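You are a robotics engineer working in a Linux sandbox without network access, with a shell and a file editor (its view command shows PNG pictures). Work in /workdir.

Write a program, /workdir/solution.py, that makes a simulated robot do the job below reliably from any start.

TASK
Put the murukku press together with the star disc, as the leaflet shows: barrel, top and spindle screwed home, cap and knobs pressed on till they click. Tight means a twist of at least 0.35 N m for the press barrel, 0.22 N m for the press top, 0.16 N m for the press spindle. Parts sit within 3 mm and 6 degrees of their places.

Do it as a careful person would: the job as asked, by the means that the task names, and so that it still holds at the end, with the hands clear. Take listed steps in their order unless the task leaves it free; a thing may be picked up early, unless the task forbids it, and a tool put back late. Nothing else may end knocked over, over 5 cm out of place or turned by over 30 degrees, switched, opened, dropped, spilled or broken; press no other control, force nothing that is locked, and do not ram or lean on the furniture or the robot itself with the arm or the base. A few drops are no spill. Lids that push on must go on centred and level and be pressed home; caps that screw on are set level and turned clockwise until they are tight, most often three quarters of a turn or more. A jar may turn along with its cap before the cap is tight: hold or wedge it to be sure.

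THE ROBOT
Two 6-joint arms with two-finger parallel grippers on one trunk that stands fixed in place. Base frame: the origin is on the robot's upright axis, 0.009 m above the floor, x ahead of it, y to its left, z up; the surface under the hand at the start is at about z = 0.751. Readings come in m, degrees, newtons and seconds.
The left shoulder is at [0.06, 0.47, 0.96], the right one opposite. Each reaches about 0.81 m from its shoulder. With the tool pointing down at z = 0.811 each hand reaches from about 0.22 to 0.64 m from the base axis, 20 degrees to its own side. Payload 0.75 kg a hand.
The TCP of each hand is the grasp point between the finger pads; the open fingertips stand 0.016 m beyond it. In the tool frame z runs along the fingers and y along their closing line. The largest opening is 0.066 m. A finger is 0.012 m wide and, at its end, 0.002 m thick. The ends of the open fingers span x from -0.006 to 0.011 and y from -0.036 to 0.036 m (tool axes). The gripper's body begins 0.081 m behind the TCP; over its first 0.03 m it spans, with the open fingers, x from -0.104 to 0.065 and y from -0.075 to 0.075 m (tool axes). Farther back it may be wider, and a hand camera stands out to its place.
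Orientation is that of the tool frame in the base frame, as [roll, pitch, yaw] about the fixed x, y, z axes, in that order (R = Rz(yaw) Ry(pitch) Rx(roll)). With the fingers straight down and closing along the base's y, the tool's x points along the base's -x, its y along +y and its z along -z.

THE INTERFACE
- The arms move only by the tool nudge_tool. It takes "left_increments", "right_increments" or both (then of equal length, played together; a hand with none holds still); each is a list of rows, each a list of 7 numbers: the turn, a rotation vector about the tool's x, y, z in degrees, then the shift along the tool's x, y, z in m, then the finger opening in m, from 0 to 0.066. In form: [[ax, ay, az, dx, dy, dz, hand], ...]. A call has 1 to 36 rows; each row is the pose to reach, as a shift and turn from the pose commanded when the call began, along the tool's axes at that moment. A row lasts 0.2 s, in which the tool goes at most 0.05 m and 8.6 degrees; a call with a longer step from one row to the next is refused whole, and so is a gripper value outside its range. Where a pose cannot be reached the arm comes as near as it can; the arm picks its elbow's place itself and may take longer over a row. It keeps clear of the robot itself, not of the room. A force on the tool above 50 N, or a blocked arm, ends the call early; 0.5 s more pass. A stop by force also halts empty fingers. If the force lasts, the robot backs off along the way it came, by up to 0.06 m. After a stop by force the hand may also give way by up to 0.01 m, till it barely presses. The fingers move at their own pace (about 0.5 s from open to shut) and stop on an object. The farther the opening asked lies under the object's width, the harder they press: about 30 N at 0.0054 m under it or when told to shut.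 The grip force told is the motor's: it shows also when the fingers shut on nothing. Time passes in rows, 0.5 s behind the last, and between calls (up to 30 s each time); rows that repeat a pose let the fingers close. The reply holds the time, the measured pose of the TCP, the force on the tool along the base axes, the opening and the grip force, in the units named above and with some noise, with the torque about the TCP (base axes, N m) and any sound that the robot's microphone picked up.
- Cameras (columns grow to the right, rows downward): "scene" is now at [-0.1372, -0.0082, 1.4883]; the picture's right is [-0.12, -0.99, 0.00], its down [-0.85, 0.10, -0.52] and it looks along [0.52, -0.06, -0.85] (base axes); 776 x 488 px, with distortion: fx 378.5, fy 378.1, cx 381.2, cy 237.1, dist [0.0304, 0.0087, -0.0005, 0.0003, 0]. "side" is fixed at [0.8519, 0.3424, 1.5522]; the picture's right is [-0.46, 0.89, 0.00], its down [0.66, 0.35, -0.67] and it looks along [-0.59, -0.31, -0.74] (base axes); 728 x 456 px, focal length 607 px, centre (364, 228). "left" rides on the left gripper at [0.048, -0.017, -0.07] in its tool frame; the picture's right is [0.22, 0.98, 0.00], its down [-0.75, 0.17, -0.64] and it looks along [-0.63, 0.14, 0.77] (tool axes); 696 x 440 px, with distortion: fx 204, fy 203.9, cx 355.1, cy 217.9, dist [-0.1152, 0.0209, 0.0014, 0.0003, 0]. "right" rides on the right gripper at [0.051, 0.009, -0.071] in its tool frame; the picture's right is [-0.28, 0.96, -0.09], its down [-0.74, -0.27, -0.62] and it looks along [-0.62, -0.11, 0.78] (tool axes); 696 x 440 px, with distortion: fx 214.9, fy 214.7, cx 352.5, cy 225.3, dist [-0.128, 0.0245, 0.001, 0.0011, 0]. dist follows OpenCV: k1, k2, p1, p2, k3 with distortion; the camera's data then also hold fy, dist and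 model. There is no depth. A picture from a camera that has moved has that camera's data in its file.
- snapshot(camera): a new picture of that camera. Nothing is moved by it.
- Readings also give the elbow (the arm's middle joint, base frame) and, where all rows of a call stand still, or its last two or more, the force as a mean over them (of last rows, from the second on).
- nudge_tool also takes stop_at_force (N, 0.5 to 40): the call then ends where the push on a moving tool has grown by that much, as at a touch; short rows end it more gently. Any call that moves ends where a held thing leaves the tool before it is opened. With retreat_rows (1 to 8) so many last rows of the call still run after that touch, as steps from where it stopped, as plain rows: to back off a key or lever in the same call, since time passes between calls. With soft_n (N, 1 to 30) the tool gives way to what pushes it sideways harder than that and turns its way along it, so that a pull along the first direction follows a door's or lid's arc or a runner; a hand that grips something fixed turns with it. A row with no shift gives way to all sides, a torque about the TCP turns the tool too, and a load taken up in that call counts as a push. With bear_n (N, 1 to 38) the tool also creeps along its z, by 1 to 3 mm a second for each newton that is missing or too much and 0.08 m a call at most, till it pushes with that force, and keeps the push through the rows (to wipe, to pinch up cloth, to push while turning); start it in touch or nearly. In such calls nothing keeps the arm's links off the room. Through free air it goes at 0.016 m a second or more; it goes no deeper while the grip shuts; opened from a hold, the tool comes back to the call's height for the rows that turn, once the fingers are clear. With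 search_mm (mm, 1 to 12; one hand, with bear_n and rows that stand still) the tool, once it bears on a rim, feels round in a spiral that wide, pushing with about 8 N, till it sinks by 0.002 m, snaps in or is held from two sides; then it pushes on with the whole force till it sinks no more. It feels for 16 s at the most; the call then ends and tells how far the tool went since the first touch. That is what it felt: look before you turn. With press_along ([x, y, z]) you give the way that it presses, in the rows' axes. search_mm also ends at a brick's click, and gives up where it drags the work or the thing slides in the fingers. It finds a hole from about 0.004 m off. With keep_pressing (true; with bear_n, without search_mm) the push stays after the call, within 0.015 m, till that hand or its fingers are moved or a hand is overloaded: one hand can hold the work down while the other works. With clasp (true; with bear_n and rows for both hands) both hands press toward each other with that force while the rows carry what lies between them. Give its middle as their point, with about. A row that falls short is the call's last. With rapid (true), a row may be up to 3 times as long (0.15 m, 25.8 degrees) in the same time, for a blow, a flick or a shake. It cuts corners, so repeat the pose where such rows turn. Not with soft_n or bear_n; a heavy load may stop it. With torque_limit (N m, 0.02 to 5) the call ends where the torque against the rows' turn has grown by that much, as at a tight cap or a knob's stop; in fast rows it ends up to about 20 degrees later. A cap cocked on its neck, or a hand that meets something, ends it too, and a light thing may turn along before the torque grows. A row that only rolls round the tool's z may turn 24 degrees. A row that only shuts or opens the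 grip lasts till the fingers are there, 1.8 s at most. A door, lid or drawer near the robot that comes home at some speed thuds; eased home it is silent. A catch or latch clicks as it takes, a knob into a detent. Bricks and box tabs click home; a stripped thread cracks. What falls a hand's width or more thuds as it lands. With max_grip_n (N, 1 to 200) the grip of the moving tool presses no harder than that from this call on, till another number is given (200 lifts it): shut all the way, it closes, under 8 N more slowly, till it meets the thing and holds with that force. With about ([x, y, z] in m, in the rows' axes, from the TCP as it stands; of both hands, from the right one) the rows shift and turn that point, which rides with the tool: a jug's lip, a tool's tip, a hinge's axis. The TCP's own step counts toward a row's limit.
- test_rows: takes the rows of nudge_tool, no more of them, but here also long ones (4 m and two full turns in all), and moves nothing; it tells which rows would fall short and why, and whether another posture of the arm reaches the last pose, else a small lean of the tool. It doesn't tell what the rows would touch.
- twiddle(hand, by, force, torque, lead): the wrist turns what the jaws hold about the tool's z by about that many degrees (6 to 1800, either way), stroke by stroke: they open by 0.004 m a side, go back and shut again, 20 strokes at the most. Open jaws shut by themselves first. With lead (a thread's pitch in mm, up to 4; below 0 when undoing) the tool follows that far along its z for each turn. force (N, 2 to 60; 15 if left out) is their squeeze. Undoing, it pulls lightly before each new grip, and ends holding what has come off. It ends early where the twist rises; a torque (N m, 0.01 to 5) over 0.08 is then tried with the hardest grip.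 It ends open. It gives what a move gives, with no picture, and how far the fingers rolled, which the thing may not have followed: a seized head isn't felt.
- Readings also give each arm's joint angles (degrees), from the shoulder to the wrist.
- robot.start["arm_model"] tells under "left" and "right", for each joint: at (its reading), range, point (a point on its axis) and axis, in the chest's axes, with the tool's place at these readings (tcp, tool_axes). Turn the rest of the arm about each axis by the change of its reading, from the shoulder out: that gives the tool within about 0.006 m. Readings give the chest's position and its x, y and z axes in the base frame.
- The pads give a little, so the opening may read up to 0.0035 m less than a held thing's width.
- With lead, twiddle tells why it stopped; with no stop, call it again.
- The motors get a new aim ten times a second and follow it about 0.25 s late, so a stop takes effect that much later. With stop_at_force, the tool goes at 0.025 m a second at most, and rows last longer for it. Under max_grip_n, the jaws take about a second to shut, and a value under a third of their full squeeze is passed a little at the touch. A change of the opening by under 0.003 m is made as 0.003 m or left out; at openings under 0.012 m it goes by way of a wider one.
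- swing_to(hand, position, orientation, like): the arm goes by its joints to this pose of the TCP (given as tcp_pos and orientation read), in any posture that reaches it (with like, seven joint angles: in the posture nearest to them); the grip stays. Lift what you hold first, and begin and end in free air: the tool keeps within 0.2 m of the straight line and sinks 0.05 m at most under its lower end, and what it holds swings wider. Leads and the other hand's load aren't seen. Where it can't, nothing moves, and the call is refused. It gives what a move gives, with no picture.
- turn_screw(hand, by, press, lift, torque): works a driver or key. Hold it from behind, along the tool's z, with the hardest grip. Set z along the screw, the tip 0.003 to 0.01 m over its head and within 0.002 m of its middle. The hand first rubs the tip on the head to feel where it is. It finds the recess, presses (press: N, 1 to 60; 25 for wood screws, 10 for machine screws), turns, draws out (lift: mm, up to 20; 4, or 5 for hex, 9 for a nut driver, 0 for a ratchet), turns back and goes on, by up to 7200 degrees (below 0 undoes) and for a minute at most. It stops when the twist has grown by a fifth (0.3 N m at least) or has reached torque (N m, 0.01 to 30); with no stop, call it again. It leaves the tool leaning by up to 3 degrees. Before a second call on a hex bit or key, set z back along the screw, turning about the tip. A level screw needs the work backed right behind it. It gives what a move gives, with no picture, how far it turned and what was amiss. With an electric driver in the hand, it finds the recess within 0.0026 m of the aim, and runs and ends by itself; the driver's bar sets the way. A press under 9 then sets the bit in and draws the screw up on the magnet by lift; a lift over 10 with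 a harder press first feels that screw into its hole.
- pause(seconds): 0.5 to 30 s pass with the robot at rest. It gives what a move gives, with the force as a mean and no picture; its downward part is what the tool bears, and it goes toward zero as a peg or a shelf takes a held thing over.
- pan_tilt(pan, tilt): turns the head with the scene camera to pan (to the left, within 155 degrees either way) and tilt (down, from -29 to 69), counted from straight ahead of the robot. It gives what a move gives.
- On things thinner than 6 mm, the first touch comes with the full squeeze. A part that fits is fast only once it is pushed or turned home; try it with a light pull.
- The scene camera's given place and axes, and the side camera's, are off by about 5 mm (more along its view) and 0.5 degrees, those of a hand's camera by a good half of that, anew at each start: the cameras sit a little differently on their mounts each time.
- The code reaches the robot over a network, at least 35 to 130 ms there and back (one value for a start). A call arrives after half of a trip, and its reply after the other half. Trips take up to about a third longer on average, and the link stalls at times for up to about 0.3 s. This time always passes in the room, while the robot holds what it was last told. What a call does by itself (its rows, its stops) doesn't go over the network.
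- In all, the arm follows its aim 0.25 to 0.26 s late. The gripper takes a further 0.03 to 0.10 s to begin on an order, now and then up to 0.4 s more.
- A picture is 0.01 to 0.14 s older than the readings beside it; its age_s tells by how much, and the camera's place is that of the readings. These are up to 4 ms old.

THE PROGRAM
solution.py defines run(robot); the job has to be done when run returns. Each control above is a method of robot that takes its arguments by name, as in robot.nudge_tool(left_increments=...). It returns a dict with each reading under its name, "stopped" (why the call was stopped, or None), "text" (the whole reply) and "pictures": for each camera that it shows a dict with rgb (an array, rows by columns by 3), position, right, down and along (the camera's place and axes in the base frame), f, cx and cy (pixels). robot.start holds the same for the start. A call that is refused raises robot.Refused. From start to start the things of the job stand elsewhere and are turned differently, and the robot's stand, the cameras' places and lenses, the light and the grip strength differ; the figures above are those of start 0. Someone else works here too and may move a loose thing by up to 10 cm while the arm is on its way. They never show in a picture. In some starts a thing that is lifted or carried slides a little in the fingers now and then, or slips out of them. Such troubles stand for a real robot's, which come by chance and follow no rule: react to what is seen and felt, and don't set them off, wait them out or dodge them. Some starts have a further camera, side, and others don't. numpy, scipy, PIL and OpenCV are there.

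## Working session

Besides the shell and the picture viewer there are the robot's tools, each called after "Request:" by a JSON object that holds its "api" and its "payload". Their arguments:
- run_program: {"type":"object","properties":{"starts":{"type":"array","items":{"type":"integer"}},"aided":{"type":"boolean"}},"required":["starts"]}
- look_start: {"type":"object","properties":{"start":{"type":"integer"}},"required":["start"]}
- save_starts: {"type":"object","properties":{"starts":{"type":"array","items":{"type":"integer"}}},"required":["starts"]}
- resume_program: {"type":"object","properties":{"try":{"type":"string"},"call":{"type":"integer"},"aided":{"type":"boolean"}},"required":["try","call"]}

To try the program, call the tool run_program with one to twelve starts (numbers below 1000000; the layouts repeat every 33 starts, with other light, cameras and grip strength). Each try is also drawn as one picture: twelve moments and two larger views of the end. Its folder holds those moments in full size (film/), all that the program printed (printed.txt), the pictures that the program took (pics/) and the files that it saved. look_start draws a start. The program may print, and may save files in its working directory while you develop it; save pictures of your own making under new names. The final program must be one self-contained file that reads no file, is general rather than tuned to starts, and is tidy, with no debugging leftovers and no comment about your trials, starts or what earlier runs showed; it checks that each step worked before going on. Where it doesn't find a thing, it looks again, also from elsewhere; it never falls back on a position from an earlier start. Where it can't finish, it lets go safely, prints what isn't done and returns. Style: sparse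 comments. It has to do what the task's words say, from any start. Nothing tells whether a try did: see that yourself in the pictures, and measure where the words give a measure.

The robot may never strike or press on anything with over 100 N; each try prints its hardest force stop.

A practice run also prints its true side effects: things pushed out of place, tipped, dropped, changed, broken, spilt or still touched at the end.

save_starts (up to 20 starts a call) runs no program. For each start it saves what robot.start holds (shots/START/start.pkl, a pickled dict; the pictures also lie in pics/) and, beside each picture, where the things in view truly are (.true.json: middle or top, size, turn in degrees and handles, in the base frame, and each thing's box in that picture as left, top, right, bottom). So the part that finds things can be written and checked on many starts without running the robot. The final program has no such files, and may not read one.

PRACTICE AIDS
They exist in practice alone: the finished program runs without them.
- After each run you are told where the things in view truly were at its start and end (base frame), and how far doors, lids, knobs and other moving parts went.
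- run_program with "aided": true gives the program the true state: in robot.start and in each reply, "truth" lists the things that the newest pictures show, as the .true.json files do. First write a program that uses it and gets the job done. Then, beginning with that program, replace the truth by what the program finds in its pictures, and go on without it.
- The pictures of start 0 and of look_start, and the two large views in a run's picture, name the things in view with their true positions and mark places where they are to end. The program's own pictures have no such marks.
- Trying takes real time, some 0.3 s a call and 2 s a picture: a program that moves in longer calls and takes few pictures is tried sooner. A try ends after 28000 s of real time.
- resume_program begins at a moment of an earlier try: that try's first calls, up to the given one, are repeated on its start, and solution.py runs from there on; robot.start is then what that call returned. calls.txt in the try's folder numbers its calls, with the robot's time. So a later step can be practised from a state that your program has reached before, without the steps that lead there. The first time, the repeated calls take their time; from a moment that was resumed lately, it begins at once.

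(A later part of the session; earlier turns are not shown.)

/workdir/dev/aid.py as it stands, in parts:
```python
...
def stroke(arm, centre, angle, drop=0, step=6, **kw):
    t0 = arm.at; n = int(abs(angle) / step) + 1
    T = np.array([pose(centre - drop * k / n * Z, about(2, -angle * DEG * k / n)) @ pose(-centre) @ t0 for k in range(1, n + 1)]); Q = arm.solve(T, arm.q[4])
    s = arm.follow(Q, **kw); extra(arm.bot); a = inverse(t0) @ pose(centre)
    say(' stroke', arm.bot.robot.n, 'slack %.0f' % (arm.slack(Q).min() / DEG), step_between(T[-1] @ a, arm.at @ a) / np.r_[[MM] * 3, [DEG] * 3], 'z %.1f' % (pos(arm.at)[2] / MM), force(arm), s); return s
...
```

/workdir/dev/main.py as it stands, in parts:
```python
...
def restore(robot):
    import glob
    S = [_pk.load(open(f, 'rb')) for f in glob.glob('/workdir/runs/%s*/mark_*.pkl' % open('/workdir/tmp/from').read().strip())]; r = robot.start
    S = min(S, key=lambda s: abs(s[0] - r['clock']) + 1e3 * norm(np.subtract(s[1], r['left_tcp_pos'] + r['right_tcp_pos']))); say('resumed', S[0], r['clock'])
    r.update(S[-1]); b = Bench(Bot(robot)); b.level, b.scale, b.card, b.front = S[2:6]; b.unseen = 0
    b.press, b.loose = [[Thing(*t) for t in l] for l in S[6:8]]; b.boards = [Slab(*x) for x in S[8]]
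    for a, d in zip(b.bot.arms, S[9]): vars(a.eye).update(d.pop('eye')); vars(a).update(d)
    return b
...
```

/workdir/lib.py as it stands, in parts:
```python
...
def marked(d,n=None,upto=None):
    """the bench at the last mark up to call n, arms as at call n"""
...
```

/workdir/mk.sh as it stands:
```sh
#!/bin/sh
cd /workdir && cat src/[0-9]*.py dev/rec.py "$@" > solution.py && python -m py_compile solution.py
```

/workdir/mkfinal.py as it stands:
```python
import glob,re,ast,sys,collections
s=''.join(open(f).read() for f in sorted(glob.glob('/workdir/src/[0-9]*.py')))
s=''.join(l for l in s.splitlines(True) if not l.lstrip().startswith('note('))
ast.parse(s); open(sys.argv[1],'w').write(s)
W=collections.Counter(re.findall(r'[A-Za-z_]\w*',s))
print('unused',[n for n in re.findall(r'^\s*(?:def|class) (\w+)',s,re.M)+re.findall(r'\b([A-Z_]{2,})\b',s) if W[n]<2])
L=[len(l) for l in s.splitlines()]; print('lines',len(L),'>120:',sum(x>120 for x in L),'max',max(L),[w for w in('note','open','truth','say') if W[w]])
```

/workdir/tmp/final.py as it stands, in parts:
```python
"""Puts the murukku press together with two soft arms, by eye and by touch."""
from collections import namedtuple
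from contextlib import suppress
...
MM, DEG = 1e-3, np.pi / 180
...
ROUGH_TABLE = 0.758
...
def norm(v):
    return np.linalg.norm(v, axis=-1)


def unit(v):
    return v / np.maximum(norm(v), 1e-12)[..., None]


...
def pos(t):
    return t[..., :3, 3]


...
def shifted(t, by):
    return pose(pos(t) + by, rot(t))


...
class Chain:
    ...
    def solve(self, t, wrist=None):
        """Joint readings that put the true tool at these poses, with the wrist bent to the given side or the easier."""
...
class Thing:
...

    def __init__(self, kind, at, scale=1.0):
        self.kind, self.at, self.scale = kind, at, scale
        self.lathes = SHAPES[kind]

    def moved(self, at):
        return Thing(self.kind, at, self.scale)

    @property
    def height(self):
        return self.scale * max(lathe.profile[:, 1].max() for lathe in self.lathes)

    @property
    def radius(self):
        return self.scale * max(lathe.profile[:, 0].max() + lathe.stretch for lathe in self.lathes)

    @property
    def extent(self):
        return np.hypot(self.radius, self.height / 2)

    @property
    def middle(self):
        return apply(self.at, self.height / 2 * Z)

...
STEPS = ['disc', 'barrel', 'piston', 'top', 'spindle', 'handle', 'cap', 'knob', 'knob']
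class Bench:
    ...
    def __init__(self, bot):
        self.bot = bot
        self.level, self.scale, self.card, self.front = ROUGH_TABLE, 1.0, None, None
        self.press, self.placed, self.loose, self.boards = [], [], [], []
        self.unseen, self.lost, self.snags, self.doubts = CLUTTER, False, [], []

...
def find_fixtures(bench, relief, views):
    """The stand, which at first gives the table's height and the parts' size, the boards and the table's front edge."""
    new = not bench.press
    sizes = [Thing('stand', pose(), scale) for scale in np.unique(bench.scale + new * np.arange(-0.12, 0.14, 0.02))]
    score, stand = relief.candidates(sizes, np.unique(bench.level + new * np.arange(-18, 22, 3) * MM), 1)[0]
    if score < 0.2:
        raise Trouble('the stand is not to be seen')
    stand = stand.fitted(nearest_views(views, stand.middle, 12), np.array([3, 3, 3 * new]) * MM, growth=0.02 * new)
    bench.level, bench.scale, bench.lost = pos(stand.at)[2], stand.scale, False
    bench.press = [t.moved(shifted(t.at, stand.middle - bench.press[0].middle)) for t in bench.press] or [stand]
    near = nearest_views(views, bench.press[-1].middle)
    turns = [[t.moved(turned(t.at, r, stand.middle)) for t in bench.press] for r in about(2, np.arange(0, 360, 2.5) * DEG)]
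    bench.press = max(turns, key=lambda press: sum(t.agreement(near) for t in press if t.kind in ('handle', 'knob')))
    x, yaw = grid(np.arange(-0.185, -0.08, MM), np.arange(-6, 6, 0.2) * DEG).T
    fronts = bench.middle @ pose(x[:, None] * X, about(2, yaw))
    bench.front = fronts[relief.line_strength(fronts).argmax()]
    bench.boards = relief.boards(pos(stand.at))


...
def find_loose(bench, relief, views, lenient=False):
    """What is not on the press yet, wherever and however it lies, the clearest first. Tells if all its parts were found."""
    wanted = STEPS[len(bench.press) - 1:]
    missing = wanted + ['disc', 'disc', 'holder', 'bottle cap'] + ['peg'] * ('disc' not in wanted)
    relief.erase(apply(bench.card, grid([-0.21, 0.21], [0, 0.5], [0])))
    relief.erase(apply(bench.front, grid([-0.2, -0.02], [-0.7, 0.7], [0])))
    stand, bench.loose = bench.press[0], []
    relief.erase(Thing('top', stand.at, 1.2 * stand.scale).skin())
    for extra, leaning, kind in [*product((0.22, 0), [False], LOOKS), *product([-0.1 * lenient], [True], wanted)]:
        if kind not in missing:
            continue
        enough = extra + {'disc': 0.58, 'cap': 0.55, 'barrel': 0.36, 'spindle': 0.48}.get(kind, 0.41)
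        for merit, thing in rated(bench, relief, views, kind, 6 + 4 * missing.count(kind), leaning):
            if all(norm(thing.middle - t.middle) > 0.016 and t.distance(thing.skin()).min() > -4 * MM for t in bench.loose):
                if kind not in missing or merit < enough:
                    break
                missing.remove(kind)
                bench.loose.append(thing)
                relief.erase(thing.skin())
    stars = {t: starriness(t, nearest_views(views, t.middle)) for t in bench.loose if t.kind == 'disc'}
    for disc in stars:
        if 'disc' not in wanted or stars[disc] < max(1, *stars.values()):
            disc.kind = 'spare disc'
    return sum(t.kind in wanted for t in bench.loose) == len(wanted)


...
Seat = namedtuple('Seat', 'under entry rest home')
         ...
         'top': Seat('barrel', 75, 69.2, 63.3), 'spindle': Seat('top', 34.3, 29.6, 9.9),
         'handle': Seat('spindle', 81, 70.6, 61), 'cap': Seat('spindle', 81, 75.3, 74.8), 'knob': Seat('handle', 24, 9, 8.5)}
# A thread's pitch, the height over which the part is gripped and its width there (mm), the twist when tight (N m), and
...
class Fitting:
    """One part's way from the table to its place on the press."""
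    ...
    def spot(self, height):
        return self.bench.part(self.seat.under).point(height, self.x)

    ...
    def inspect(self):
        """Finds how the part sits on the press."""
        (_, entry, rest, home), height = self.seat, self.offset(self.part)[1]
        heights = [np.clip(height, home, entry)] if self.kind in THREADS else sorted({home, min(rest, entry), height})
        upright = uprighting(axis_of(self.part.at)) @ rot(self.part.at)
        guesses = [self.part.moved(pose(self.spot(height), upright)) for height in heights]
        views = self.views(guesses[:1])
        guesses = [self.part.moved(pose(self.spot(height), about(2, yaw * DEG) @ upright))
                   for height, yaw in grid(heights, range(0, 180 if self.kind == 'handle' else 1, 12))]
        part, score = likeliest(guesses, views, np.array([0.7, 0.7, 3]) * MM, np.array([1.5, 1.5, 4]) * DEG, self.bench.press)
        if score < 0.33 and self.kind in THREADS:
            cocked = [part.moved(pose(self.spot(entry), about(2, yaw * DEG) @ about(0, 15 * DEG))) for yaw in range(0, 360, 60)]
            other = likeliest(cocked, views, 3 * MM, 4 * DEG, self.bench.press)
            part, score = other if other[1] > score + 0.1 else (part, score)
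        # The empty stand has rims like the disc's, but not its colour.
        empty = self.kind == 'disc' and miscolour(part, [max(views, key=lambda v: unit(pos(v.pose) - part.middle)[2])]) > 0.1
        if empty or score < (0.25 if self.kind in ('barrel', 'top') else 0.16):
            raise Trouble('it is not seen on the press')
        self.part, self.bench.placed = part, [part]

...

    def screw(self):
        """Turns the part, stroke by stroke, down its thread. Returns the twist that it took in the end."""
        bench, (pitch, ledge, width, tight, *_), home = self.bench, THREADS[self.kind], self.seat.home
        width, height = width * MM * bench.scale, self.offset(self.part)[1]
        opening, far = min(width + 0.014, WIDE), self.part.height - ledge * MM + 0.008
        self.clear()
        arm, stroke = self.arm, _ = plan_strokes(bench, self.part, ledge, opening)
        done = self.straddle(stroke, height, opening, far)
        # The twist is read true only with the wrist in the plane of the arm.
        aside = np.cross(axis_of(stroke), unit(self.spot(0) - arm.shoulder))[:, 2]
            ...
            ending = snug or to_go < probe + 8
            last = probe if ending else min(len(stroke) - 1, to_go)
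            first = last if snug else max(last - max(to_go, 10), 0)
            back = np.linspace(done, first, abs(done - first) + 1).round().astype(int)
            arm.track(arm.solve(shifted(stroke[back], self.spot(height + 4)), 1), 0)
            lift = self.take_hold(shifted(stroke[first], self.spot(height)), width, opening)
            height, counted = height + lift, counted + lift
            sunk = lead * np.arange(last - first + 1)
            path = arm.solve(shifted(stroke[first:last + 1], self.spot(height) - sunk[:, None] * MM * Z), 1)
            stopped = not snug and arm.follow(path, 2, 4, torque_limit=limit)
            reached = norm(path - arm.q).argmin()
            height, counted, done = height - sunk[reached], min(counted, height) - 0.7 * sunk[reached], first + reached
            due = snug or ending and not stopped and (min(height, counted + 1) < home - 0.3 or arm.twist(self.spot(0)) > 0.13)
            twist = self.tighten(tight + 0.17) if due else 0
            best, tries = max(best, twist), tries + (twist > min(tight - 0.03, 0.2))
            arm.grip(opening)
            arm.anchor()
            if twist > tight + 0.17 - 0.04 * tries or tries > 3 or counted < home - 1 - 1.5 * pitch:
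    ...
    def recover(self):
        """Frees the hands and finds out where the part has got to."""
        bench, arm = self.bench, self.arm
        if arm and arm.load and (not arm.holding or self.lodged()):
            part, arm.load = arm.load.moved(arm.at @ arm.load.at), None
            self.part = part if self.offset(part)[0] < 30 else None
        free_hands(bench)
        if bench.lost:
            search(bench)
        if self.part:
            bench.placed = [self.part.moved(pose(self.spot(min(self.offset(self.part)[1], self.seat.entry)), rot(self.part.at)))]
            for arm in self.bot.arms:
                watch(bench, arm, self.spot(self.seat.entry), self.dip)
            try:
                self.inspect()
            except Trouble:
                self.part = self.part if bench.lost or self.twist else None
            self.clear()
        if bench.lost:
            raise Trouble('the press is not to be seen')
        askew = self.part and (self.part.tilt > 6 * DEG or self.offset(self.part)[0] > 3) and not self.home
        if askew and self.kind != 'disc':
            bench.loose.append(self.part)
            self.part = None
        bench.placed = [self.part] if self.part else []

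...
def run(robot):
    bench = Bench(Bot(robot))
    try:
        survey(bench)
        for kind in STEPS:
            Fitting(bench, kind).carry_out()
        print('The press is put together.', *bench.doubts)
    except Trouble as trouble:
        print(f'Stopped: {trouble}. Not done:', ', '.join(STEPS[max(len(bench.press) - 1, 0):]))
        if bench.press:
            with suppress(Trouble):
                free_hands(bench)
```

```bash
cd /workdir && grep -h "" runs/04[3-8]*/out.txt | awk '/==== cap/{f=1} /==== [^c]/{f=0} f&&/INSPECT/{printf "%.2f/%.1f\n",$6,$4}' | sort -n | head -12 | tr '\n' ' '; echo; grep "  stroke " runs/048_start181/out.txt | sed -n '2,5p;14,16p' | cut -c1-70; cat > tmp/e49.py <<'E'
from tmp.ed import *
sub('70', "'knob': Seat('handle', 24, 9, 8.5)}", "'knob': Seat('handle', 24, 14.5, 8.5)}")
sub('45', """    @property
    def middle(self):
        \"\"\"A frame amid""", """    @property
    def wanted(self):
        \"\"\"The parts that are still to be fitted, in their order.\"\"\"
        return list((Counter(STEPS) - Counter(thing.kind for thing in self.press)).elements())

    @property
    def middle(self):
        \"\"\"A frame amid""")
sub('45', "self.level, self.scale, self.card, self.front = ROUGH_TABLE, 1.0, None, None", "self.level, self.scale, self.card, self.front, self.station = ROUGH_TABLE, 1.0, None, None, None")
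sub('10', "from collections import namedtuple", "from collections import Counter, namedtuple")
sub('55', "wanted = STEPS[len(bench.press) - 1:]", "wanted = bench.wanted")
sub('55', "bench.level, bench.scale, bench.lost = pos(stand.at)[2], stand.scale, False", "bench.level, bench.scale, bench.station, bench.lost = pos(stand.at)[2], stand.scale, stand.middle, False")
sub('80', "', '.join(STEPS[max(len(bench.press) - 1, 0):]))", "', '.join(bench.wanted))")
sub('70', """            path = arm.solve(shifted(stroke[first:last + 1], self.spot(height) - sunk[:, None] * MM * Z), 1)
""", """            steps = np.outer(sunk, self.homeward() / len(stroke) / lead - MM * Z)
            path = arm.solve(shifted(stroke[first:last + 1], self.spot(height) + steps), 1)
""")
sub('70', """    def screw(self):
""", """    def homeward(self):
        \"\"\"The stand may creep with each stroke; a whole stroke leads it back by this much.\"\"\"
        off = (self.bench.station - self.spot(0)) * [1, 1, 0]
        return unit(off) * np.clip((norm(off) - 8 * MM) / 2, 0, 6 * MM)

    def screw(self):
""")
E
PYTHONPATH=. python tmp/e49.py; sed -i 's/b.unseen = 0$/b.unseen = 0; b.station = S[6][0][1][:3, 3]/' dev/main.py;  ./show 048_start194 'watch\|down\|   press\|settled\|twist\|stroke\|push' | sed -n '/MARK cap/,$p' | grep -v "^disc\|^holder\|^bottle\|^peg\|^spindle\|^stars" | cut -c1-60 | tr '\n' ';' | cut -c1-2200
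```

```text
0.39/-1.4 0.42/-0.9 0.42/-0.9 0.43/-1.8 0.43/-2.3 0.44/-1.2 0.44/-1.7 0.44/-2.0 0.45/-1.0 0.45/-1.1 0.45/-1.3 0.46/-0.5 
  stroke 220 5.76 15 15 [-0.8 -1.2 -0.3] 0.206 50.4 False
  stroke 226 4.91 0 15 [-2.3 -0.5 -1.2] -0.222 50 stopped in row 3 (ri
  stroke 235 4.94 15 15 [-0.8 -2.5 -0.5] 0.226 50 False
  stroke 243 4.45 0 15 [-1.8 -1.9 -0.2] -0.197 50.4 stopped in row 3 (
  stroke 309 0.456 6 6 [-0.  -1.7 -1.2] 0.0919 50.4 False
  stroke 318 0.364 6 6 [ 0.6 -2.   1.6] 0.165 51.2 False
  stroke 330 0.238 6 6 [-0.1 -1.4  0. ] 0.101 49.8 False
MARK cap 909 clock 1652 real 2428 cpu 188 mem 324;==== knob; grasp 1.83 right (20.5 22.8 5) 100 False; likeliest 0 0.517 0.517 0.379 [-0.3 0.5 -0.2]; likeliest 0 0.546 0.546 0.34 [ 0. 0.1 -0. ]; at [-0.3 -0.3 -0.2] 3.4; grip -0.447; likeliest 0 0.734 0.734 0.317 [ 0.7 -0. -0.2]; load 930 [-0.4 -0.2 24.1] 0.131; likeliest 0 0.708 0.708 0.712 [-0.3 -0. -0.2]; load 933 [ 0.4 -1.6 6.9] 0.107; likeliest 0 0.623 0.623 0.627 [ 0.3 -0.2 -0.6]; load 954 [ -0. -1.4 -14.6] 0.81; likeliest 0 0.576 0.576 0.589 [-0.2 -0.4 1.4]; INSPECT 960 0.502 1.5 0 0.576; pinch right [ 0. -0.6 -0.7] 38.1 snap; likeliest 0 0.566 0.566 0.559 [-0. 0.3 0. ]; INSPECT 982 0.296 0.0497 0 0.566;MARK knob 988 clock 1782 real 2593 cpu 200 mem 324;==== knob; grasp 3.59 right (20.5 22.8 5) 90 False; likeliest 0 0.313 0.313 0.249 [ 4. 0.8 -0.1]; grasp 3.63 right (20.5 22.8 5) 90 False; likeliest 1 0.289 0.31 0.219 [ 0.3 -0.5 0.1]; likeliest 1 0.213 0.289 0.203 [-5.2 0.4 -0.2]; grasp 3.69 right (20.5 22.8 5) 90 False; likeliest 0 0 0 0 [0. 0. 0.];FOUND True 1117; grasp 9.01 right (20.5 22.8 2.5) 100 False; likeliest 0 0.281 0.281 0.225 [ 6.3 0.5 -0.1]; grasp 8.22 right (20.5 22.8 2.5) 100 False; likeliest 0 0 0 0 [0. 0. 0.];FOUND True 1235; grasp 11.1 right (20.5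 22.8 5) 90 False; likeliest 0 0 0 0 [0. 0. 0.];knob 0.538;FOUND True 1344; grasp 13.3 right (20.5 22.8 5) 100 False; likeliest 0 0.239 0.239 0.203 [3.3 1.1 0.1]; likeliest 1 0.248 0.264 0.212 [-4. 0.1 -0.1]; at [-0. 0.1 0.2] 3.9; grip -0.447; likeliest 1 0.378 0.564 0.256 [-1. -0.2 -1.3]; load 1366 [ 1.2 -4. 24.9] 10.5;TROUBLE 1370 it is held so that it cannot be put in place; grasp 2.33 right (20.5 22.8 5) 100 False; likeliest 1 0.515 0.544 0.369 [0.7 1.2 0.3]; likeliest 0 0.559 0.559 0.386 [-0.1 -0.2 0.2]; at [-0.6 -0.7 -0.2] 3.6; grip -0.447; likeliest 0 0.671 0.671 0.226 [-0.2 -0.4 0.2]; load 1409 [ 0. 0.3 24. ] 0.236; likeliest 0 0.671 0.671 0.688 [-0.1 0.1 0.5]; load 1412 [-0.6 -0.4 7. ] 0.21; likeliest 1 0.518 0.552 0.552 [ 0.2 -0.1 -0.7]; load 1431 [ -0.2 -1.2 -14.3] 1.03; likeliest 0 0.541 0.541 0.551 [-0.1 -0. 1.3]; INSPECT 1437 0.124 1.42 0 0.541; pinch left [-0.9 -0.6 0.1] 38.1 snap; likeliest 0 0.632 0.632 0.632 [ 0. -0.4 0.2]; INS
```

```bash
cd /workdir && cat > tmp/e49b.py <<'E'
from tmp.ed import *
sub('70', "score < (0.25 if self.kind in ('barrel', 'top') else 0.16):", "score < {'barrel': 0.25, 'top': 0.25, 'cap': 0.3}.get(self.kind, 0.16):")
sub('70', "if bench.lost or self.twist else None", "if bench.lost or self.twist or self.clicked else None")
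E
PYTHONPATH=. python tmp/e49b.py; ./mk.sh dev/main.py && rm -rf tmp/src049 && cp -r src tmp/src049 && python mkfinal.py tmp/final.py && cat > tmp/t.py <<'E'
from lib import *
b=marked('048_start181',423); b.station=np.array([.541,-.042,.8]); F=Fitting(b,'top'); print(b.wanted,F.homeward()/MM)
lead=2*7.5/360; sunk=lead*np.arange(16); print((np.outer(sunk, F.homeward()/16/lead-MM*Z)/MM)[[0,-1]])
E
./py tmp/t.py
```

```text
unused ['SIFT', 'RANSAC']
lines 2282 >120: 39 max 132 ['open']
['top', 'spindle', 'handle', 'cap', 'knob', 'knob'] [ 3.51  4.86 -0.  ]
[[ 0.    0.   -0.  ]
 [ 3.29  4.56 -0.62]]
```

Request:
{"api": "run_program", "payload": {"starts": [181,196,197,198,199,200,201,203,205,208,211,217]}}

```text
start 181: the program ran to its end; ended at 1762 s after 1071 calls; force stops 0; side effects: none; picture: runs/049_start181/film.png
truly, at the start (base frame, m): press stand middle [0.539, -0.042, 0.808], turned -80.0 degrees; star disc middle [0.438, 0.151, 0.787], turned -50.0 degrees; press piston middle [0.53, 0.158, 0.814], turned 91.0 degrees; cross handle middle [0.672, -0.276, 0.789], turned 137.0 degrees; press barrel middle [0.477, 0.316, 0.795], turned 131.0 degrees; press top middle [0.556, 0.094, 0.793], turned -175.0 degrees; press spindle middle [0.481, -0.268, 0.782], turned 5.0 degrees; spindle cap middle [0.43, -0.079, 0.774], turned 117.0 degrees; wooden knob middle [0.497, -0.185, 0.788], turned 176.0 degrees; wooden knob middle [0.539, -0.402, 0.78], turned 29.0 degrees; pinhole disc middle [0.423, 0.233, 0.787], turned -78.0 degrees; ribbon disc middle [0.456, 0.077, 0.787], turned -78.0 degrees; disc board middle [0.489, 0.165, 0.777], turned -78.0 degrees; murukku leaflet middle [0.702, 0.11, 0.901], turned -78.0 degrees
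truly, at the end (base frame, m): press stand middle [0.527, -0.052, 0.808], turned -178.0 degrees; star disc middle [0.528, -0.053, 0.836], turned -101.0 degrees; press piston middle [0.527, -0.053, 0.875], turned -32.0 degrees; cross handle middle [0.527, -0.052, 0.99], turned -163.0 degrees; press barrel middle [0.527, -0.052, 0.876], turned -34.0 degrees; press top middle [0.527, -0.052, 0.92], turned -10.0 degrees; press spindle middle [0.527, -0.052, 0.955], turned -102.0 degrees; spindle cap middle [0.527, -0.052, 0.996], turned 152.0 degrees; wooden knob middle [0.474, -0.068, 1.002], turned -154.0 degrees; wooden knob middle [0.58, -0.036, 1.002], turned -114.0 degrees; press lever middle [0.439, 0.644, 0.835], turned to -0.0 degrees (shut 0.0, open 140.0); press plate middle [0.411, 0.624, 0.801], turned to -0.0 degrees (shut 0.0, open 112.0); puri press middle [0.41, 0.624, 0.802], turned -56.0 degrees; pinhole disc middle [0.423, 0.233, 0.787], turned -78.0 degrees
truly, parts that move: press lever turns from 0 (shut) to 140 (open) degrees: -0 at the start, -0 to -0 on the way, -0 at the end; press plate turns from 0 (shut) to 112 (open) degrees: -0 at the start, -0 to -0 on the way, -0 at the end

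start 196: the program ran to its end; ended at 2649 s after 1578 calls; force stops 0; side effects: none; picture: runs/049_start196/film.png
truly, at the start (base frame, m): press stand middle [0.379, -0.102, 0.795], turned -85.0 degrees; star disc middle [0.318, 0.122, 0.777], turned -76.0 degrees; press piston middle [0.407, 0.112, 0.802], turned -67.0 degrees; cross handle middle [0.484, -0.346, 0.77], turned -84.0 degrees; press barrel middle [0.41, 0.223, 0.791], turned 69.0 degrees; press top middle [0.437, 0.043, 0.782], turned -11.0 degrees; press spindle middle [0.251, -0.061, 0.768], turned -105.0 degrees; spindle cap middle [0.257, -0.367, 0.764], turned 53.0 degrees; wooden knob middle [0.442, -0.272, 0.777], turned -65.0 degrees; wooden knob middle [0.237, -0.418, 0.77], turned -104.0 degrees; spindle board middle [0.365, -0.304, 0.777], turned -99.0 degrees; ribbon disc middle [0.32, 0.052, 0.778], turned -93.0 degrees; disc board middle [0.376, 0.122, 0.767], turned -93.0 degrees; pinhole disc middle [0.327, 0.198, 0.777], turned -93.0 degrees; murukku leaflet middle [0.568, 0.015, 0.891], turned -93.0 degrees; big kneading bowl middle [0.705, -0.304, 0.814], turned -93.0 degrees
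truly, at the end (base frame, m): press stand middle [0.37, -0.099, 0.795], turned -87.0 degrees; star disc middle [0.371, -0.099, 0.821], turned -158.0 degrees; press piston middle [0.37, -0.099, 0.857], turned -146.0 degrees; cross handle middle [0.37, -0.099, 0.963], turned -14.0 degrees; press barrel middle [0.37, -0.099, 0.859], turned 19.0 degrees; press top middle [0.37, -0.099, 0.899], turned -118.0 degrees; press spindle middle [0.37, -0.099, 0.931], turned -72.0 degrees; spindle cap middle [0.37, -0.099, 0.97], turned -57.0 degrees; wooden knob middle [0.321, -0.087, 0.975], turned -167.0 degrees; wooden knob middle [0.42, -0.111, 0.975], turned -98.0 degrees; press lever middle [0.456, 0.568, 0.826], turned to -0.0 degrees (shut 0.0, open 140.0); press plate middle [0.432, 0.594, 0.792], turned to -0.0 degrees (shut 0.0, open 112.0); puri press middle [0.433, 0.595, 0.793], turned -139.0 degrees; spindle board middle [0.365, -0.304, 0.777], turned -99.0 degrees; bottle cap middle [0.503, -0.603, 0.777], turned -1.0 degrees; pinhole disc middle [0.327, 0.198, 0.777], turned -93.0 degrees
truly, parts that move: press lever turns from 0 (shut) to 140 (open) degrees: -0 at the start, -0 to -0 on the way, -0 at the end; press plate turns from 0 (shut) to 112 (open) degrees: -0 at the start, -0 to -0 on the way, -0 at the end
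knob: it is not to be seen

start 197: the program ran to its end; ended at 2293 s after 1400 calls; force stops 0; side effects: none; picture: runs/049_start197/film.png
truly, at the start (base frame, m): press stand middle [0.362, -0.032, 0.804], turned -80.0 degrees; star disc middle [0.329, 0.191, 0.783], turned -113.0 degrees; press piston middle [0.434, 0.182, 0.81], turned 13.0 degrees; cross handle middle [0.354, -0.358, 0.785], turned -61.0 degrees; press barrel middle [0.436, 0.352, 0.792], turned -26.0 degrees; press top middle [0.395, 0.115, 0.789], turned -57.0 degrees; press spindle middle [0.487, -0.178, 0.777], turned 108.0 degrees; spindle cap middle [0.261, -0.388, 0.771], turned 111.0 degrees; wooden knob middle [0.335, -0.169, 0.784], turned -118.0 degrees; wooden knob middle [0.255, -0.15, 0.776], turned 156.0 degrees; pinhole disc middle [0.343, 0.267, 0.783], turned -97.0 degrees; disc board middle [0.38, 0.188, 0.773], turned -97.0 degrees; ribbon disc middle [0.325, 0.12, 0.783], turned -97.0 degrees; spindle board middle [0.365, -0.246, 0.784], turned -101.0 degrees; murukku leaflet middle [0.583, 0.079, 0.897], turned -93.0 degrees
truly, at the end (base frame, m): press stand middle [0.361, -0.03, 0.804], turned -111.0 degrees; star disc middle [0.362, -0.03, 0.832], turned 78.0 degrees; press piston middle [0.361, -0.03, 0.871], turned -73.0 degrees; cross handle middle [0.361, -0.029, 0.985], turned -151.0 degrees; press barrel middle [0.361, -0.03, 0.872], turned 74.0 degrees; press top middle [0.361, -0.03, 0.915], turned -53.0 degrees; press spindle middle [0.361, -0.03, 0.95], turned 150.0 degrees; spindle cap middle [0.361, -0.03, 0.991], turned 25.0 degrees; wooden knob middle [0.409, -0.003, 0.997], turned -94.0 degrees; wooden knob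 middle [0.313, -0.056, 0.997], turned -88.0 degrees; press lever middle [0.47, 0.668, 0.832], turned to -0.0 degrees (shut 0.0, open 140.0); press plate middle [0.441, 0.648, 0.798], turned to -0.0 degrees (shut 0.0, open 112.0); bottle cap middle [0.498, -0.53, 0.783], turned -45.0 degrees; puri press middle [0.44, 0.649, 0.798], turned -57.0 degrees; pinhole disc middle [0.343, 0.267, 0.783], turned -97.0 degrees; spindle board middle [0.364, -0.246, 0.784], turned -101.0 degrees
truly, parts that move: press lever turns from 0 (shut) to 140 (open) degrees: -0 at the start, -0 to -0 on the way, -0 at the end; press plate turns from 0 (shut) to 112 (open) degrees: -0 at the start, -0 to -0 on the way, -0 at the end
barrel: it does not go in
top: stopped in row 9 (left hand): the held thing left the tool; the commanded pose is now the measured one
cap: it did not click

start 198: the program ran to its end; ended at 1665 s after 908 calls; force stops 0; side effects: none; picture: runs/049_start198/film.png
truly, at the start (base frame, m): press stand middle [0.413, -0.03, 0.79], turned -84.0 degrees; star disc middle [0.329, 0.19, 0.77], turned -84.0 degrees; press piston middle [0.388, 0.383, 0.788], turned 20.0 degrees; cross handle middle [0.467, -0.204, 0.772], turned 30.0 degrees; press barrel middle [0.428, 0.273, 0.797], turned -17.0 degrees; press top middle [0.448, 0.1, 0.776], turned -23.0 degrees; press spindle middle [0.309, -0.069, 0.761], turned 145.0 degrees; spindle cap middle [0.331, -0.365, 0.757], turned 45.0 degrees; wooden knob middle [0.489, -0.323, 0.771], turned -129.0 degrees; wooden knob middle [0.428, -0.299, 0.771], turned 114.0 degrees; disc board middle [0.387, 0.187, 0.76], turned -92.0 degrees; pinhole disc middle [0.336, 0.27, 0.77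], turned -92.0 degrees; ribbon disc middle [0.332, 0.107, 0.77], turned -92.0 degrees; murukku leaflet middle [0.6, 0.104, 0.884], turned -90.0 degrees; spindle board middle [0.417, -0.233, 0.77], turned -94.0 degrees
truly, at the end (base frame, m): press stand middle [0.425, -0.06, 0.79], turned -125.0 degrees; star disc middle [0.425, -0.061, 0.817], turned 107.0 degrees; press piston middle [0.425, -0.06, 0.855], turned -119.0 degrees; cross handle middle [0.425, -0.06, 0.965], turned 18.0 degrees; press barrel middle [0.425, -0.06, 0.856], turned 49.0 degrees; press top middle [0.425, -0.06, 0.898], turned 90.0 degrees; press spindle middle [0.425, -0.06, 0.932], turned 78.0 degrees; spindle cap middle [0.425, -0.06, 0.972], turned 176.0 degrees; wooden knob middle [0.374, -0.077, 0.977], turned -128.0 degrees; wooden knob middle [0.476, -0.044, 0.977], turned -98.0 degrees; press lever middle [0.455, 0.697, 0.819], turned to -0.0 degrees (shut 0.0, open 140.0); press plate middle [0.429, 0.674, 0.785], turned to -0.0 degrees (shut 0.0, open 112.0); puri press middle [0.427, 0.674, 0.785], turned -51.0 degrees; pinhole disc middle [0.336, 0.27, 0.77], turned -92.0 degrees; bottle cap middle [0.564, -0.515, 0.769], turned -14.0 degrees; spindle board middle [0.418, -0.247, 0.771], turned -90.0 degrees
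truly, parts that move: press lever turns from 0 (shut) to 140 (open) degrees: -0 at the start, -0 to -0 on the way, -0 at the end; press plate turns from 0 (shut) to 112 (open) degrees: -0 at the start, -0 to -0 on the way, -0 at the end

start 199: the program ran to its end; ended at 1597 s after 897 calls; force stops 0; side effects: none; picture: runs/049_start199/film.png
truly, at the start (base frame, m): press stand middle [0.407, 0.057, 0.798], turned -95.0 degrees; star disc middle [0.377, 0.277, 0.775], turned 88.0 degrees; press piston middle [0.467, 0.285, 0.803], turned -93.0 degrees; cross handle middle [0.42, -0.091, 0.779], turned 39.0 degrees; press barrel middle [0.47, 0.382, 0.789], turned -15.0 degrees; press top middle [0.471, 0.199, 0.782], turned 105.0 degrees; press spindle middle [0.379, -0.278, 0.774], turned -163.0 degrees; spindle cap middle [0.461, -0.318, 0.764], turned 63.0 degrees; wooden knob middle [0.474, -0.25, 0.778], turned 82.0 degrees; wooden knob middle [0.347, -0.046, 0.778], turned 152.0 degrees; spindle board middle [0.415, -0.163, 0.777], turned -99.0 degrees; ribbon disc middle [0.368, 0.203, 0.774], turned -95.0 degrees; pinhole disc middle [0.381, 0.351, 0.775], turned -95.0 degrees; disc board middle [0.422, 0.273, 0.765], turned -95.0 degrees; murukku leaflet middle [0.624, 0.166, 0.89], turned -92.0 degrees
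truly, at the end (base frame, m): press stand middle [0.404, 0.059, 0.798], turned -101.0 degrees; star disc middle [0.404, 0.059, 0.826], turned -59.0 degrees; press piston middle [0.404, 0.059, 0.866], turned 165.0 degrees; cross handle middle [0.404, 0.059, 0.982], turned 2.0 degrees; press barrel middle [0.404, 0.059, 0.867], turned 71.0 degrees; press top middle [0.404, 0.059, 0.911], turned -91.0 degrees; press spindle middle [0.404, 0.059, 0.946], turned 61.0 degrees; spindle cap middle [0.404, 0.059, 0.988], turned 22.0 degrees; wooden knob middle [0.46, 0.06, 0.994], turned -140.0 degrees; wooden knob middle [0.348, 0.057, 0.994], turned 170.0 degrees; pinhole disc middle [0.381, 0.352, 0.775], turned -95.0 degrees; press lever middle [0.496, 0.713, 0.825], turned to -0.0 degrees (shut 0.0, open 140.0); bottle cap middle [0.562, -0.451, 0.776], turned -56.0 degrees; disc board middle [0.422, 0.273, 0.765], turned -95.0 degrees; press plate middle [0.473, 0.739, 0.791], turned to -0.0 degrees (shut 0.0, open 112.0); puri press middle [0.473, 0.74, 0.791], turned -140.0 degrees
truly, parts that move: press lever turns from 0 (shut) to 140 (open) degrees: -0 at the start, -0 to -0 on the way, -0 at the end; press plate turns from 0 (shut) to 112 (open) degrees: -0 at the start, -0 to -0 on the way, -0 at the end

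start 200: the program ran to its end; ended at 1789 s after 997 calls; force stops 0; side effects: none; picture: runs/049_start200/film.png
truly, at the start (base frame, m): press stand middle [0.43, 0.033, 0.804], turned -79.0 degrees; star disc middle [0.346, 0.22, 0.786], turned -72.0 degrees; press piston middle [0.436, 0.278, 0.811], turned 55.0 degrees; cross handle middle [0.559, -0.28, 0.786], turned -8.0 degrees; press barrel middle [0.362, 0.421, 0.793], turned 114.0 degrees; press top middle [0.445, 0.168, 0.791], turned -19.0 degrees; press spindle middle [0.437, -0.359, 0.776], turned 157.0 degrees; spindle cap middle [0.344, -0.042, 0.772], turned 151.0 degrees; wooden knob middle [0.331, 0.067, 0.777], turned -100.0 degrees; wooden knob middle [0.561, -0.172, 0.786], turned -122.0 degrees; pinhole disc middle [0.334, 0.288, 0.786], turned -80.0 degrees; ribbon disc middle [0.359, 0.145, 0.786], turned -80.0 degrees; disc board middle [0.393, 0.225, 0.776], turned -80.0 degrees; murukku leaflet middle [0.607, 0.163, 0.899], turned -81.0 degrees; spindle board middle [0.483, -0.198, 0.785], turned -92.0 degrees
truly, at the end (base frame, m): press stand middle [0.428, 0.034, 0.804], turned 161.0 degrees; star disc middle [0.428, 0.034, 0.83], turned 48.0 degrees; press piston middle [0.428, 0.035, 0.867], turned -123.0 degrees; cross handle middle [0.429, 0.034, 0.975], turned 26.0 degrees; press barrel middle [0.428, 0.034, 0.868], turned 125.0 degrees; press top middle [0.428, 0.034, 0.91], turned -23.0 degrees; press spindle middle [0.428, 0.034, 0.943], turned -149.0 degrees; spindle cap middle [0.428, 0.034, 0.982], turned 137.0 degrees; wooden knob middle [0.475, 0.057, 0.987], turned 106.0 degrees; wooden knob middle [0.382, 0.011, 0.987], turned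 -136.0 degrees; press lever middle [0.396, 0.69, 0.834], turned to -0.0 degrees (shut 0.0, open 140.0); press plate middle [0.361, 0.685, 0.8], turned to -0.0 degrees (shut 0.0, open 112.0); puri press middle [0.36, 0.686, 0.8], turned -83.0 degrees; pinhole disc middle [0.334, 0.287, 0.786], turned -80.0 degrees; disc board middle [0.393, 0.224, 0.776], turned -80.0 degrees
truly, parts that move: press lever turns from 0 (shut) to 140 (open) degrees: -0 at the start, -0 to -0 on the way, -0 at the end; press plate turns from 0 (shut) to 112 (open) degrees: -0 at the start, -0 to -0 on the way, -0 at the end

start 201: the program ran to its end; ended at 1979 s after 1136 calls; force stops 0; side effects: none; picture: runs/049_start201/film.png
truly, at the start (base frame, m): press stand middle [0.42, -0.053, 0.804], turned -89.0 degrees; star disc middle [0.381, 0.158, 0.783], turned 91.0 degrees; press piston middle [0.448, 0.165, 0.81], turned 83.0 degrees; cross handle middle [0.465, -0.248, 0.786], turned -30.0 degrees; press barrel middle [0.481, 0.325, 0.793], turned 139.0 degrees; press top middle [0.461, 0.077, 0.79], turned -162.0 degrees; press spindle middle [0.484, -0.201, 0.784], turned 17.0 degrees; spindle cap middle [0.308, 0.021, 0.772], turned 123.0 degrees; wooden knob middle [0.264, -0.352, 0.782], turned -179.0 degrees; wooden knob middle [0.346, -0.412, 0.782], turned -144.0 degrees; ribbon disc middle [0.377, 0.091, 0.783], turned -95.0 degrees; spindle board middle [0.401, -0.283, 0.785], turned -100.0 degrees; pinhole disc middle [0.389, 0.236, 0.783], turned -95.0 degrees; disc board middle [0.43, 0.16, 0.774], turned -95.0 degrees; murukku leaflet middle [0.618, 0.046, 0.899], turned -95.0 degrees
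truly, at the end (base frame, m): press stand middle [0.417, -0.055, 0.804], turned -146.0 degrees; star disc middle [0.417, -0.056, 0.832], turned -59.0 degrees; press piston middle [0.417, -0.055, 0.87], turned 17.0 degrees; cross handle middle [0.417, -0.055, 0.981], turned 18.0 degrees; press barrel middle [0.417, -0.055, 0.871], turned -119.0 degrees; press top middle [0.417, -0.055, 0.913], turned 80.0 degrees; press spindle middle [0.417, -0.055, 0.947], turned 82.0 degrees; spindle cap middle [0.417, -0.055, 0.987], turned 148.0 degrees; wooden knob middle [0.366, -0.071, 0.993], turned 53.0 degrees; wooden knob middle [0.468, -0.038, 0.993], turned -112.0 degrees; press lever middle [0.539, 0.612, 0.833], turned to -0.0 degrees (shut 0.0, open 140.0); press plate middle [0.505, 0.62, 0.799], turned to -0.0 degrees (shut 0.0, open 112.0); bottle cap middle [0.515, -0.559, 0.784], turned 13.0 degrees; puri press middle [0.505, 0.622, 0.8], turned -107.0 degrees; spindle board middle [0.401, -0.282, 0.785], turned -101.0 degrees; pinhole disc middle [0.389, 0.236, 0.783], turned -95.0 degrees
truly, parts that move: press lever turns from 0 (shut) to 140 (open) degrees: -0 at the start, -0 to -0 on the way, -0 at the end; press plate turns from 0 (shut) to 112 (open) degrees: -0 at the start, -0 to -0 on the way, -0 at the end

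start 203: the program ran to its end; ended at 1570 s after 897 calls; force stops 0; side effects: none; picture: runs/049_start203/film.png
truly, at the start (base frame, m): press stand middle [0.455, -0.081, 0.803], turned -90.0 degrees; star disc middle [0.38, 0.11, 0.786], turned 83.0 degrees; press piston middle [0.475, 0.105, 0.809], turned 77.0 degrees; cross handle middle [0.626, -0.398, 0.778], turned 94.0 degrees; press barrel middle [0.5, 0.275, 0.792], turned 16.0 degrees; press top middle [0.464, 0.042, 0.79], turned 127.0 degrees; press spindle middle [0.359, -0.119, 0.776], turned -152.0 degrees; spindle cap middle [0.354, -0.046, 0.773], turned -21.0 degrees; wooden knob middle [0.357, -0.239, 0.778], turned -51.0 degrees; wooden knob middle [0.507, -0.192, 0.778], turned 112.0 degrees; pinhole disc middle [0.364, 0.182, 0.786], turned -82.0 degrees; ribbon disc middle [0.386, 0.036, 0.786], turned -82.0 degrees; disc board middle [0.423, 0.116, 0.776], turned -82.0 degrees; murukku leaflet middle [0.632, 0.047, 0.9], turned -82.0 degrees; spindle board middle [0.487, -0.323, 0.785], turned -86.0 degrees
truly, at the end (base frame, m): press stand middle [0.454, -0.081, 0.803], turned -90.0 degrees; star disc middle [0.454, -0.081, 0.828], turned 98.0 degrees; press piston middle [0.455, -0.081, 0.864], turned 18.0 degrees; cross handle middle [0.454, -0.081, 0.968], turned 19.0 degrees; press barrel middle [0.454, -0.081, 0.865], turned 46.0 degrees; press top middle [0.454, -0.081, 0.904], turned 50.0 degrees; press spindle middle [0.454, -0.081, 0.936], turned -163.0 degrees; spindle cap middle [0.454, -0.081, 0.973], turned 19.0 degrees; wooden knob middle [0.407, -0.097, 0.978], turned 173.0 degrees; wooden knob middle [0.502, -0.064, 0.978],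 turned -88.0 degrees; press lever middle [0.403, 0.603, 0.835], turned to -0.0 degrees (shut 0.0, open 140.0); press plate middle [0.387, 0.573, 0.8], turned to -0.0 degrees (shut 0.0, open 112.0); puri press middle [0.385, 0.573, 0.801], turned -30.0 degrees; spindle board middle [0.487, -0.323, 0.785], turned -86.0 degrees; pinhole disc middle [0.364, 0.182, 0.786], turned -82.0 degrees
truly, parts that move: press lever turns from 0 (shut) to 140 (open) degrees: -0 at the start, -0 to -0 on the way, -0 at the end; press plate turns from 0 (shut) to 112 (open) degrees: -0 at the start, -0 to -0 on the way, -0 at the end

start 205: the program ran to its end; ended at 2009 s after 1199 calls; force stops 0; side effects: none; picture: runs/049_start205/film.png
truly, at the start (base frame, m): press stand middle [0.432, -0.031, 0.791], turned -77.0 degrees; star disc middle [0.361, 0.181, 0.771], turned -59.0 degrees; press piston middle [0.474, 0.244, 0.797], turned -28.0 degrees; cross handle middle [0.411, -0.419, 0.77], turned -82.0 degrees; press barrel middle [0.454, 0.326, 0.783], turned 106.0 degrees; press top middle [0.466, 0.113, 0.777], turned -97.0 degrees; press spindle middle [0.548, -0.307, 0.766], turned -2.0 degrees; spindle cap middle [0.339, -0.378, 0.759], turned -96.0 degrees; wooden knob middle [0.433, -0.171, 0.772], turned -38.0 degrees; wooden knob middle [0.366, -0.327, 0.772], turned -88.0 degrees; ribbon disc middle [0.37, 0.112, 0.771], turned -87.0 degrees; spindle board middle [0.445, -0.268, 0.772], turned -85.0 degrees; pinhole disc middle [0.361, 0.259, 0.771], turned -87.0 degrees; disc board middle [0.413, 0.188, 0.762], turned -87.0 degrees; murukku leaflet middle [0.619, 0.101, 0.886], turned -88.0 degrees
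truly, at the end (base frame, m): press stand middle [0.432, -0.042, 0.791], turned -102.0 degrees; star disc middle [0.432, -0.04, 0.817], turned -31.0 degrees; press piston middle [0.432, -0.041, 0.854], turned -113.0 degrees; cross handle middle [0.432, -0.041, 0.961], turned -159.0 degrees; press barrel middle [0.432, -0.042, 0.855], turned 120.0 degrees; press top middle [0.432, -0.042, 0.896], turned -109.0 degrees; press spindle middle [0.432, -0.042, 0.928], turned 143.0 degrees; spindle cap middle [0.432, -0.042, 0.967], turned 169.0 degrees; wooden knob middle [0.384, -0.06, 0.972], turned -148.0 degrees; wooden knob middle [0.48, -0.023, 0.972], turned -88.0 degrees; press lever middle [0.45, 0.638, 0.821], turned to -0.0 degrees (shut 0.0, open 140.0); press plate middle [0.419, 0.653, 0.787], turned to -0.0 degrees (shut 0.0, open 112.0); puri press middle [0.419, 0.654, 0.787], turned -117.0 degrees; pinhole disc middle [0.367, 0.255, 0.771], turned -84.0 degrees; spindle board middle [0.445, -0.268, 0.772], turned -85.0 degrees; bottle cap middle [0.596, -0.513, 0.772], turned 2.0 degrees
truly, parts that move: press lever turns from 0 (shut) to 140 (open) degrees: -0 at the start, -0 to -0 on the way, -0 at the end; press plate turns from 0 (shut) to 112 (open) degrees: -0 at the start, -0 to -0 on the way, -0 at the end
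disc: it slipped out of the fingers
disc: stopped in row 3 (left hand): the held thing left the tool; the commanded pose is now the measured one

start 208: the program ran to its end; ended at 1864 s after 1151 calls; force stops 1, the hardest at 50 N; side effects: none; picture: runs/049_start208/film.png
truly, at the start (base frame, m): press stand middle [0.508, 0.048, 0.803], turned -98.0 degrees; star disc middle [0.4, 0.248, 0.785], turned -73.0 degrees; press piston middle [0.482, 0.266, 0.81], turned -87.0 degrees; cross handle middle [0.629, -0.203, 0.785], turned 6.0 degrees; press barrel middle [0.405, 0.413, 0.792], turned 4.0 degrees; press top middle [0.489, 0.2, 0.79], turned -130.0 degrees; press spindle middle [0.454, -0.267, 0.775], turned -114.0 degrees; spindle cap middle [0.512, -0.363, 0.771], turned 59.0 degrees; wooden knob middle [0.425, -0.114, 0.776], turned -3.0 degrees; wooden knob middle [0.558, -0.238, 0.785], turned -16.0 degrees; ribbon disc middle [0.422, 0.176, 0.785], turned -78.0 degrees; pinhole disc middle [0.389, 0.323, 0.785], turned -78.0 degrees; disc board middle [0.453, 0.259, 0.775], turned -78.0 degrees; murukku leaflet middle [0.666, 0.206, 0.898], turned -78.0 degrees; spindle board middle [0.556, -0.152, 0.784], turned -88.0 degrees
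truly, at the end (base frame, m): press stand middle [0.504, 0.052, 0.803], turned 140.0 degrees; star disc middle [0.504, 0.051, 0.829], turned 62.0 degrees; press piston middle [0.504, 0.052, 0.866], turned -42.0 degrees; cross handle middle [0.504, 0.052, 0.974], turned 53.0 degrees; press barrel middle [0.504, 0.052, 0.867], turned -170.0 degrees; press top middle [0.504, 0.052, 0.908], turned -34.0 degrees; press spindle middle [0.504, 0.052, 0.941], turned -11.0 degrees; spindle cap middle [0.504, 0.052, 0.98], turned 160.0 degrees; wooden knob middle [0.535, 0.093, 0.985], turned -149.0 degrees; wooden knob middle [0.473, 0.01, 0.985], turned -178.0 degrees; pinhole disc middle [0.389, 0.323, 0.785], turned -78.0 degrees; press lever middle [0.427, 0.717, 0.833], turned to -0.0 degrees (shut 0.0, open 140.0); press plate middle [0.393, 0.71, 0.799], turned to -0.0 degrees (shut 0.0, open 112.0); puri press middle [0.392, 0.711, 0.799], turned -80.0 degrees; disc board middle [0.453, 0.259, 0.775], turned -78.0 degrees
truly, parts that move: press lever turns from 0 (shut) to 140 (open) degrees: -0 at the start, -0 to -0 on the way, -0 at the end; press plate turns from 0 (shut) to 112 (open) degrees: -0 at the start, -0 to -0 on the way, -0 at the end
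spindle: it is not seen on the press

start 211: the program ran to its end; ended at 1432 s after 817 calls; force stops 0; side effects: none; picture: runs/049_start211/film.png
truly, at the start (base frame, m): press stand middle [0.448, -0.121, 0.792], turned -107.0 degrees; star disc middle [0.428, 0.108, 0.772], turned -120.0 degrees; press piston middle [0.501, 0.1, 0.798], turned -48.0 degrees; cross handle middle [0.336, -0.459, 0.766], turned 173.0 degrees; press barrel middle [0.517, 0.179, 0.789], turned -170.0 degrees; press top middle [0.518, 0.038, 0.778], turned -177.0 degrees; press spindle middle [0.347, -0.084, 0.764], turned -168.0 degrees; spindle cap middle [0.511, -0.462, 0.761], turned -49.0 degrees; wooden knob middle [0.379, -0.268, 0.774], turned -123.0 degrees; wooden knob middle [0.304, -0.264, 0.766], turned -57.0 degrees; ribbon disc middle [0.417, 0.032, 0.772], turned -100.0 degrees; pinhole disc middle [0.442, 0.179, 0.772], turned -100.0 degrees; disc board middle [0.476, 0.098, 0.763], turned -100.0 degrees; spindle board middle [0.413, -0.323, 0.773], turned -90.0 degrees; murukku leaflet middle [0.654, -0.032, 0.887], turned -100.0 degrees
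truly, at the end (base frame, m): press stand middle [0.449, -0.124, 0.792], turned -110.0 degrees; star disc middle [0.45, -0.124, 0.819], turned 178.0 degrees; press piston middle [0.45, -0.124, 0.856], turned -102.0 degrees; cross handle middle [0.449, -0.124, 0.964], turned 79.0 degrees; press barrel middle [0.449, -0.124, 0.857], turned -97.0 degrees; press top middle [0.449, -0.124, 0.898], turned -71.0 degrees; press spindle middle [0.449, -0.124, 0.931], turned -42.0 degrees; spindle cap middle [0.449, -0.124, 0.97], turned 50.0 degrees; wooden knob middle [0.459, -0.072, 0.975], turned -167.0 degrees; wooden knob middle [0.44, -0.175, 0.975], turned 165.0 degrees; spindle board middle [0.413, -0.323, 0.773], turned -90.0 degrees; bottle cap middle [0.508, -0.641, 0.773], turned -25.0 degrees; press plate middle [0.596, 0.555, 0.788], turned to -0.0 degrees (shut 0.0, open 112.0); press lever middle [0.629, 0.565, 0.822], turned to -0.0 degrees (shut 0.0, open 140.0); puri press middle [0.595, 0.556, 0.789], turned -75.0 degrees
truly, parts that move: press plate turns from 0 (shut) to 112 (open) degrees: -0 at the start, -0 to -0 on the way, -0 at the end; press lever turns from 0 (shut) to 140 (open) degrees: -0 at the start, -0 to -0 on the way, -0 at the end

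start 217: the program ran to its end; ended at 2414 s after 1468 calls; force stops 0; side effects: none; picture: runs/049_start217/film.png
truly, at the start (base frame, m): press stand middle [0.468, 0.075, 0.796], turned -100.0 degrees; star disc middle [0.427, 0.295, 0.775], turned 94.0 degrees; press piston middle [0.53, 0.264, 0.801], turned 86.0 degrees; cross handle middle [0.483, -0.245, 0.778], turned 142.0 degrees; press barrel middle [0.537, 0.359, 0.792], turned -46.0 degrees; press top middle [0.503, 0.198, 0.781], turned -81.0 degrees; press spindle middle [0.342, -0.288, 0.771], turned 43.0 degrees; spindle cap middle [0.485, -0.071, 0.772], turned 68.0 degrees; wooden knob middle [0.401, -0.269, 0.777], turned -128.0 degrees; wooden knob middle [0.548, -0.142, 0.769], turned -153.0 degrees; ribbon disc middle [0.42, 0.213, 0.775], turned -98.0 degrees; spindle board middle [0.417, -0.167, 0.777], turned -91.0 degrees; disc board middle [0.481, 0.288, 0.766], turned -98.0 degrees; pinhole disc middle [0.441, 0.376, 0.775], turned -98.0 degrees; murukku leaflet middle [0.666, 0.154, 0.891], turned -98.0 degrees
truly, at the end (base frame, m): press stand middle [0.397, 0.082, 0.796], turned 178.0 degrees; star disc middle [0.396, 0.082, 0.823], turned 86.0 degrees; press piston middle [0.397, 0.082, 0.86], turned 37.0 degrees; cross handle middle [0.397, 0.082, 0.97], turned -115.0 degrees; press barrel middle [0.397, 0.082, 0.862], turned 136.0 degrees; press top middle [0.397, 0.082, 0.903], turned -44.0 degrees; press spindle middle [0.397, 0.082, 0.937], turned 66.0 degrees; spindle cap middle [0.397, 0.082, 0.977], turned 120.0 degrees; wooden knob middle [0.375, 0.034, 0.982], turned -168.0 degrees; wooden knob middle [0.419, 0.13, 0.982], turned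 -162.0 degrees; pinhole disc middle [0.441, 0.376, 0.775], turned -98.0 degrees; bottle cap middle [0.541, -0.442, 0.776], turned -35.0 degrees; disc board middle [0.48, 0.288, 0.766], turned -98.0 degrees; ribbon disc middle [0.419, 0.214, 0.775], turned -98.0 degrees
truly, parts that move: press lever turns from 0 (shut) to 140 (open) degrees: -0 at the start, -0 to -0 on the way, -0 at the end; press plate turns from 0 (shut) to 112 (open) degrees: -0 at the start, -0 to -0 on the way, -0 at the end
disc: the press is not where it was
spindle: stopped in row 2 (right hand): the held thing left the tool; the commanded pose is now the measured one
```

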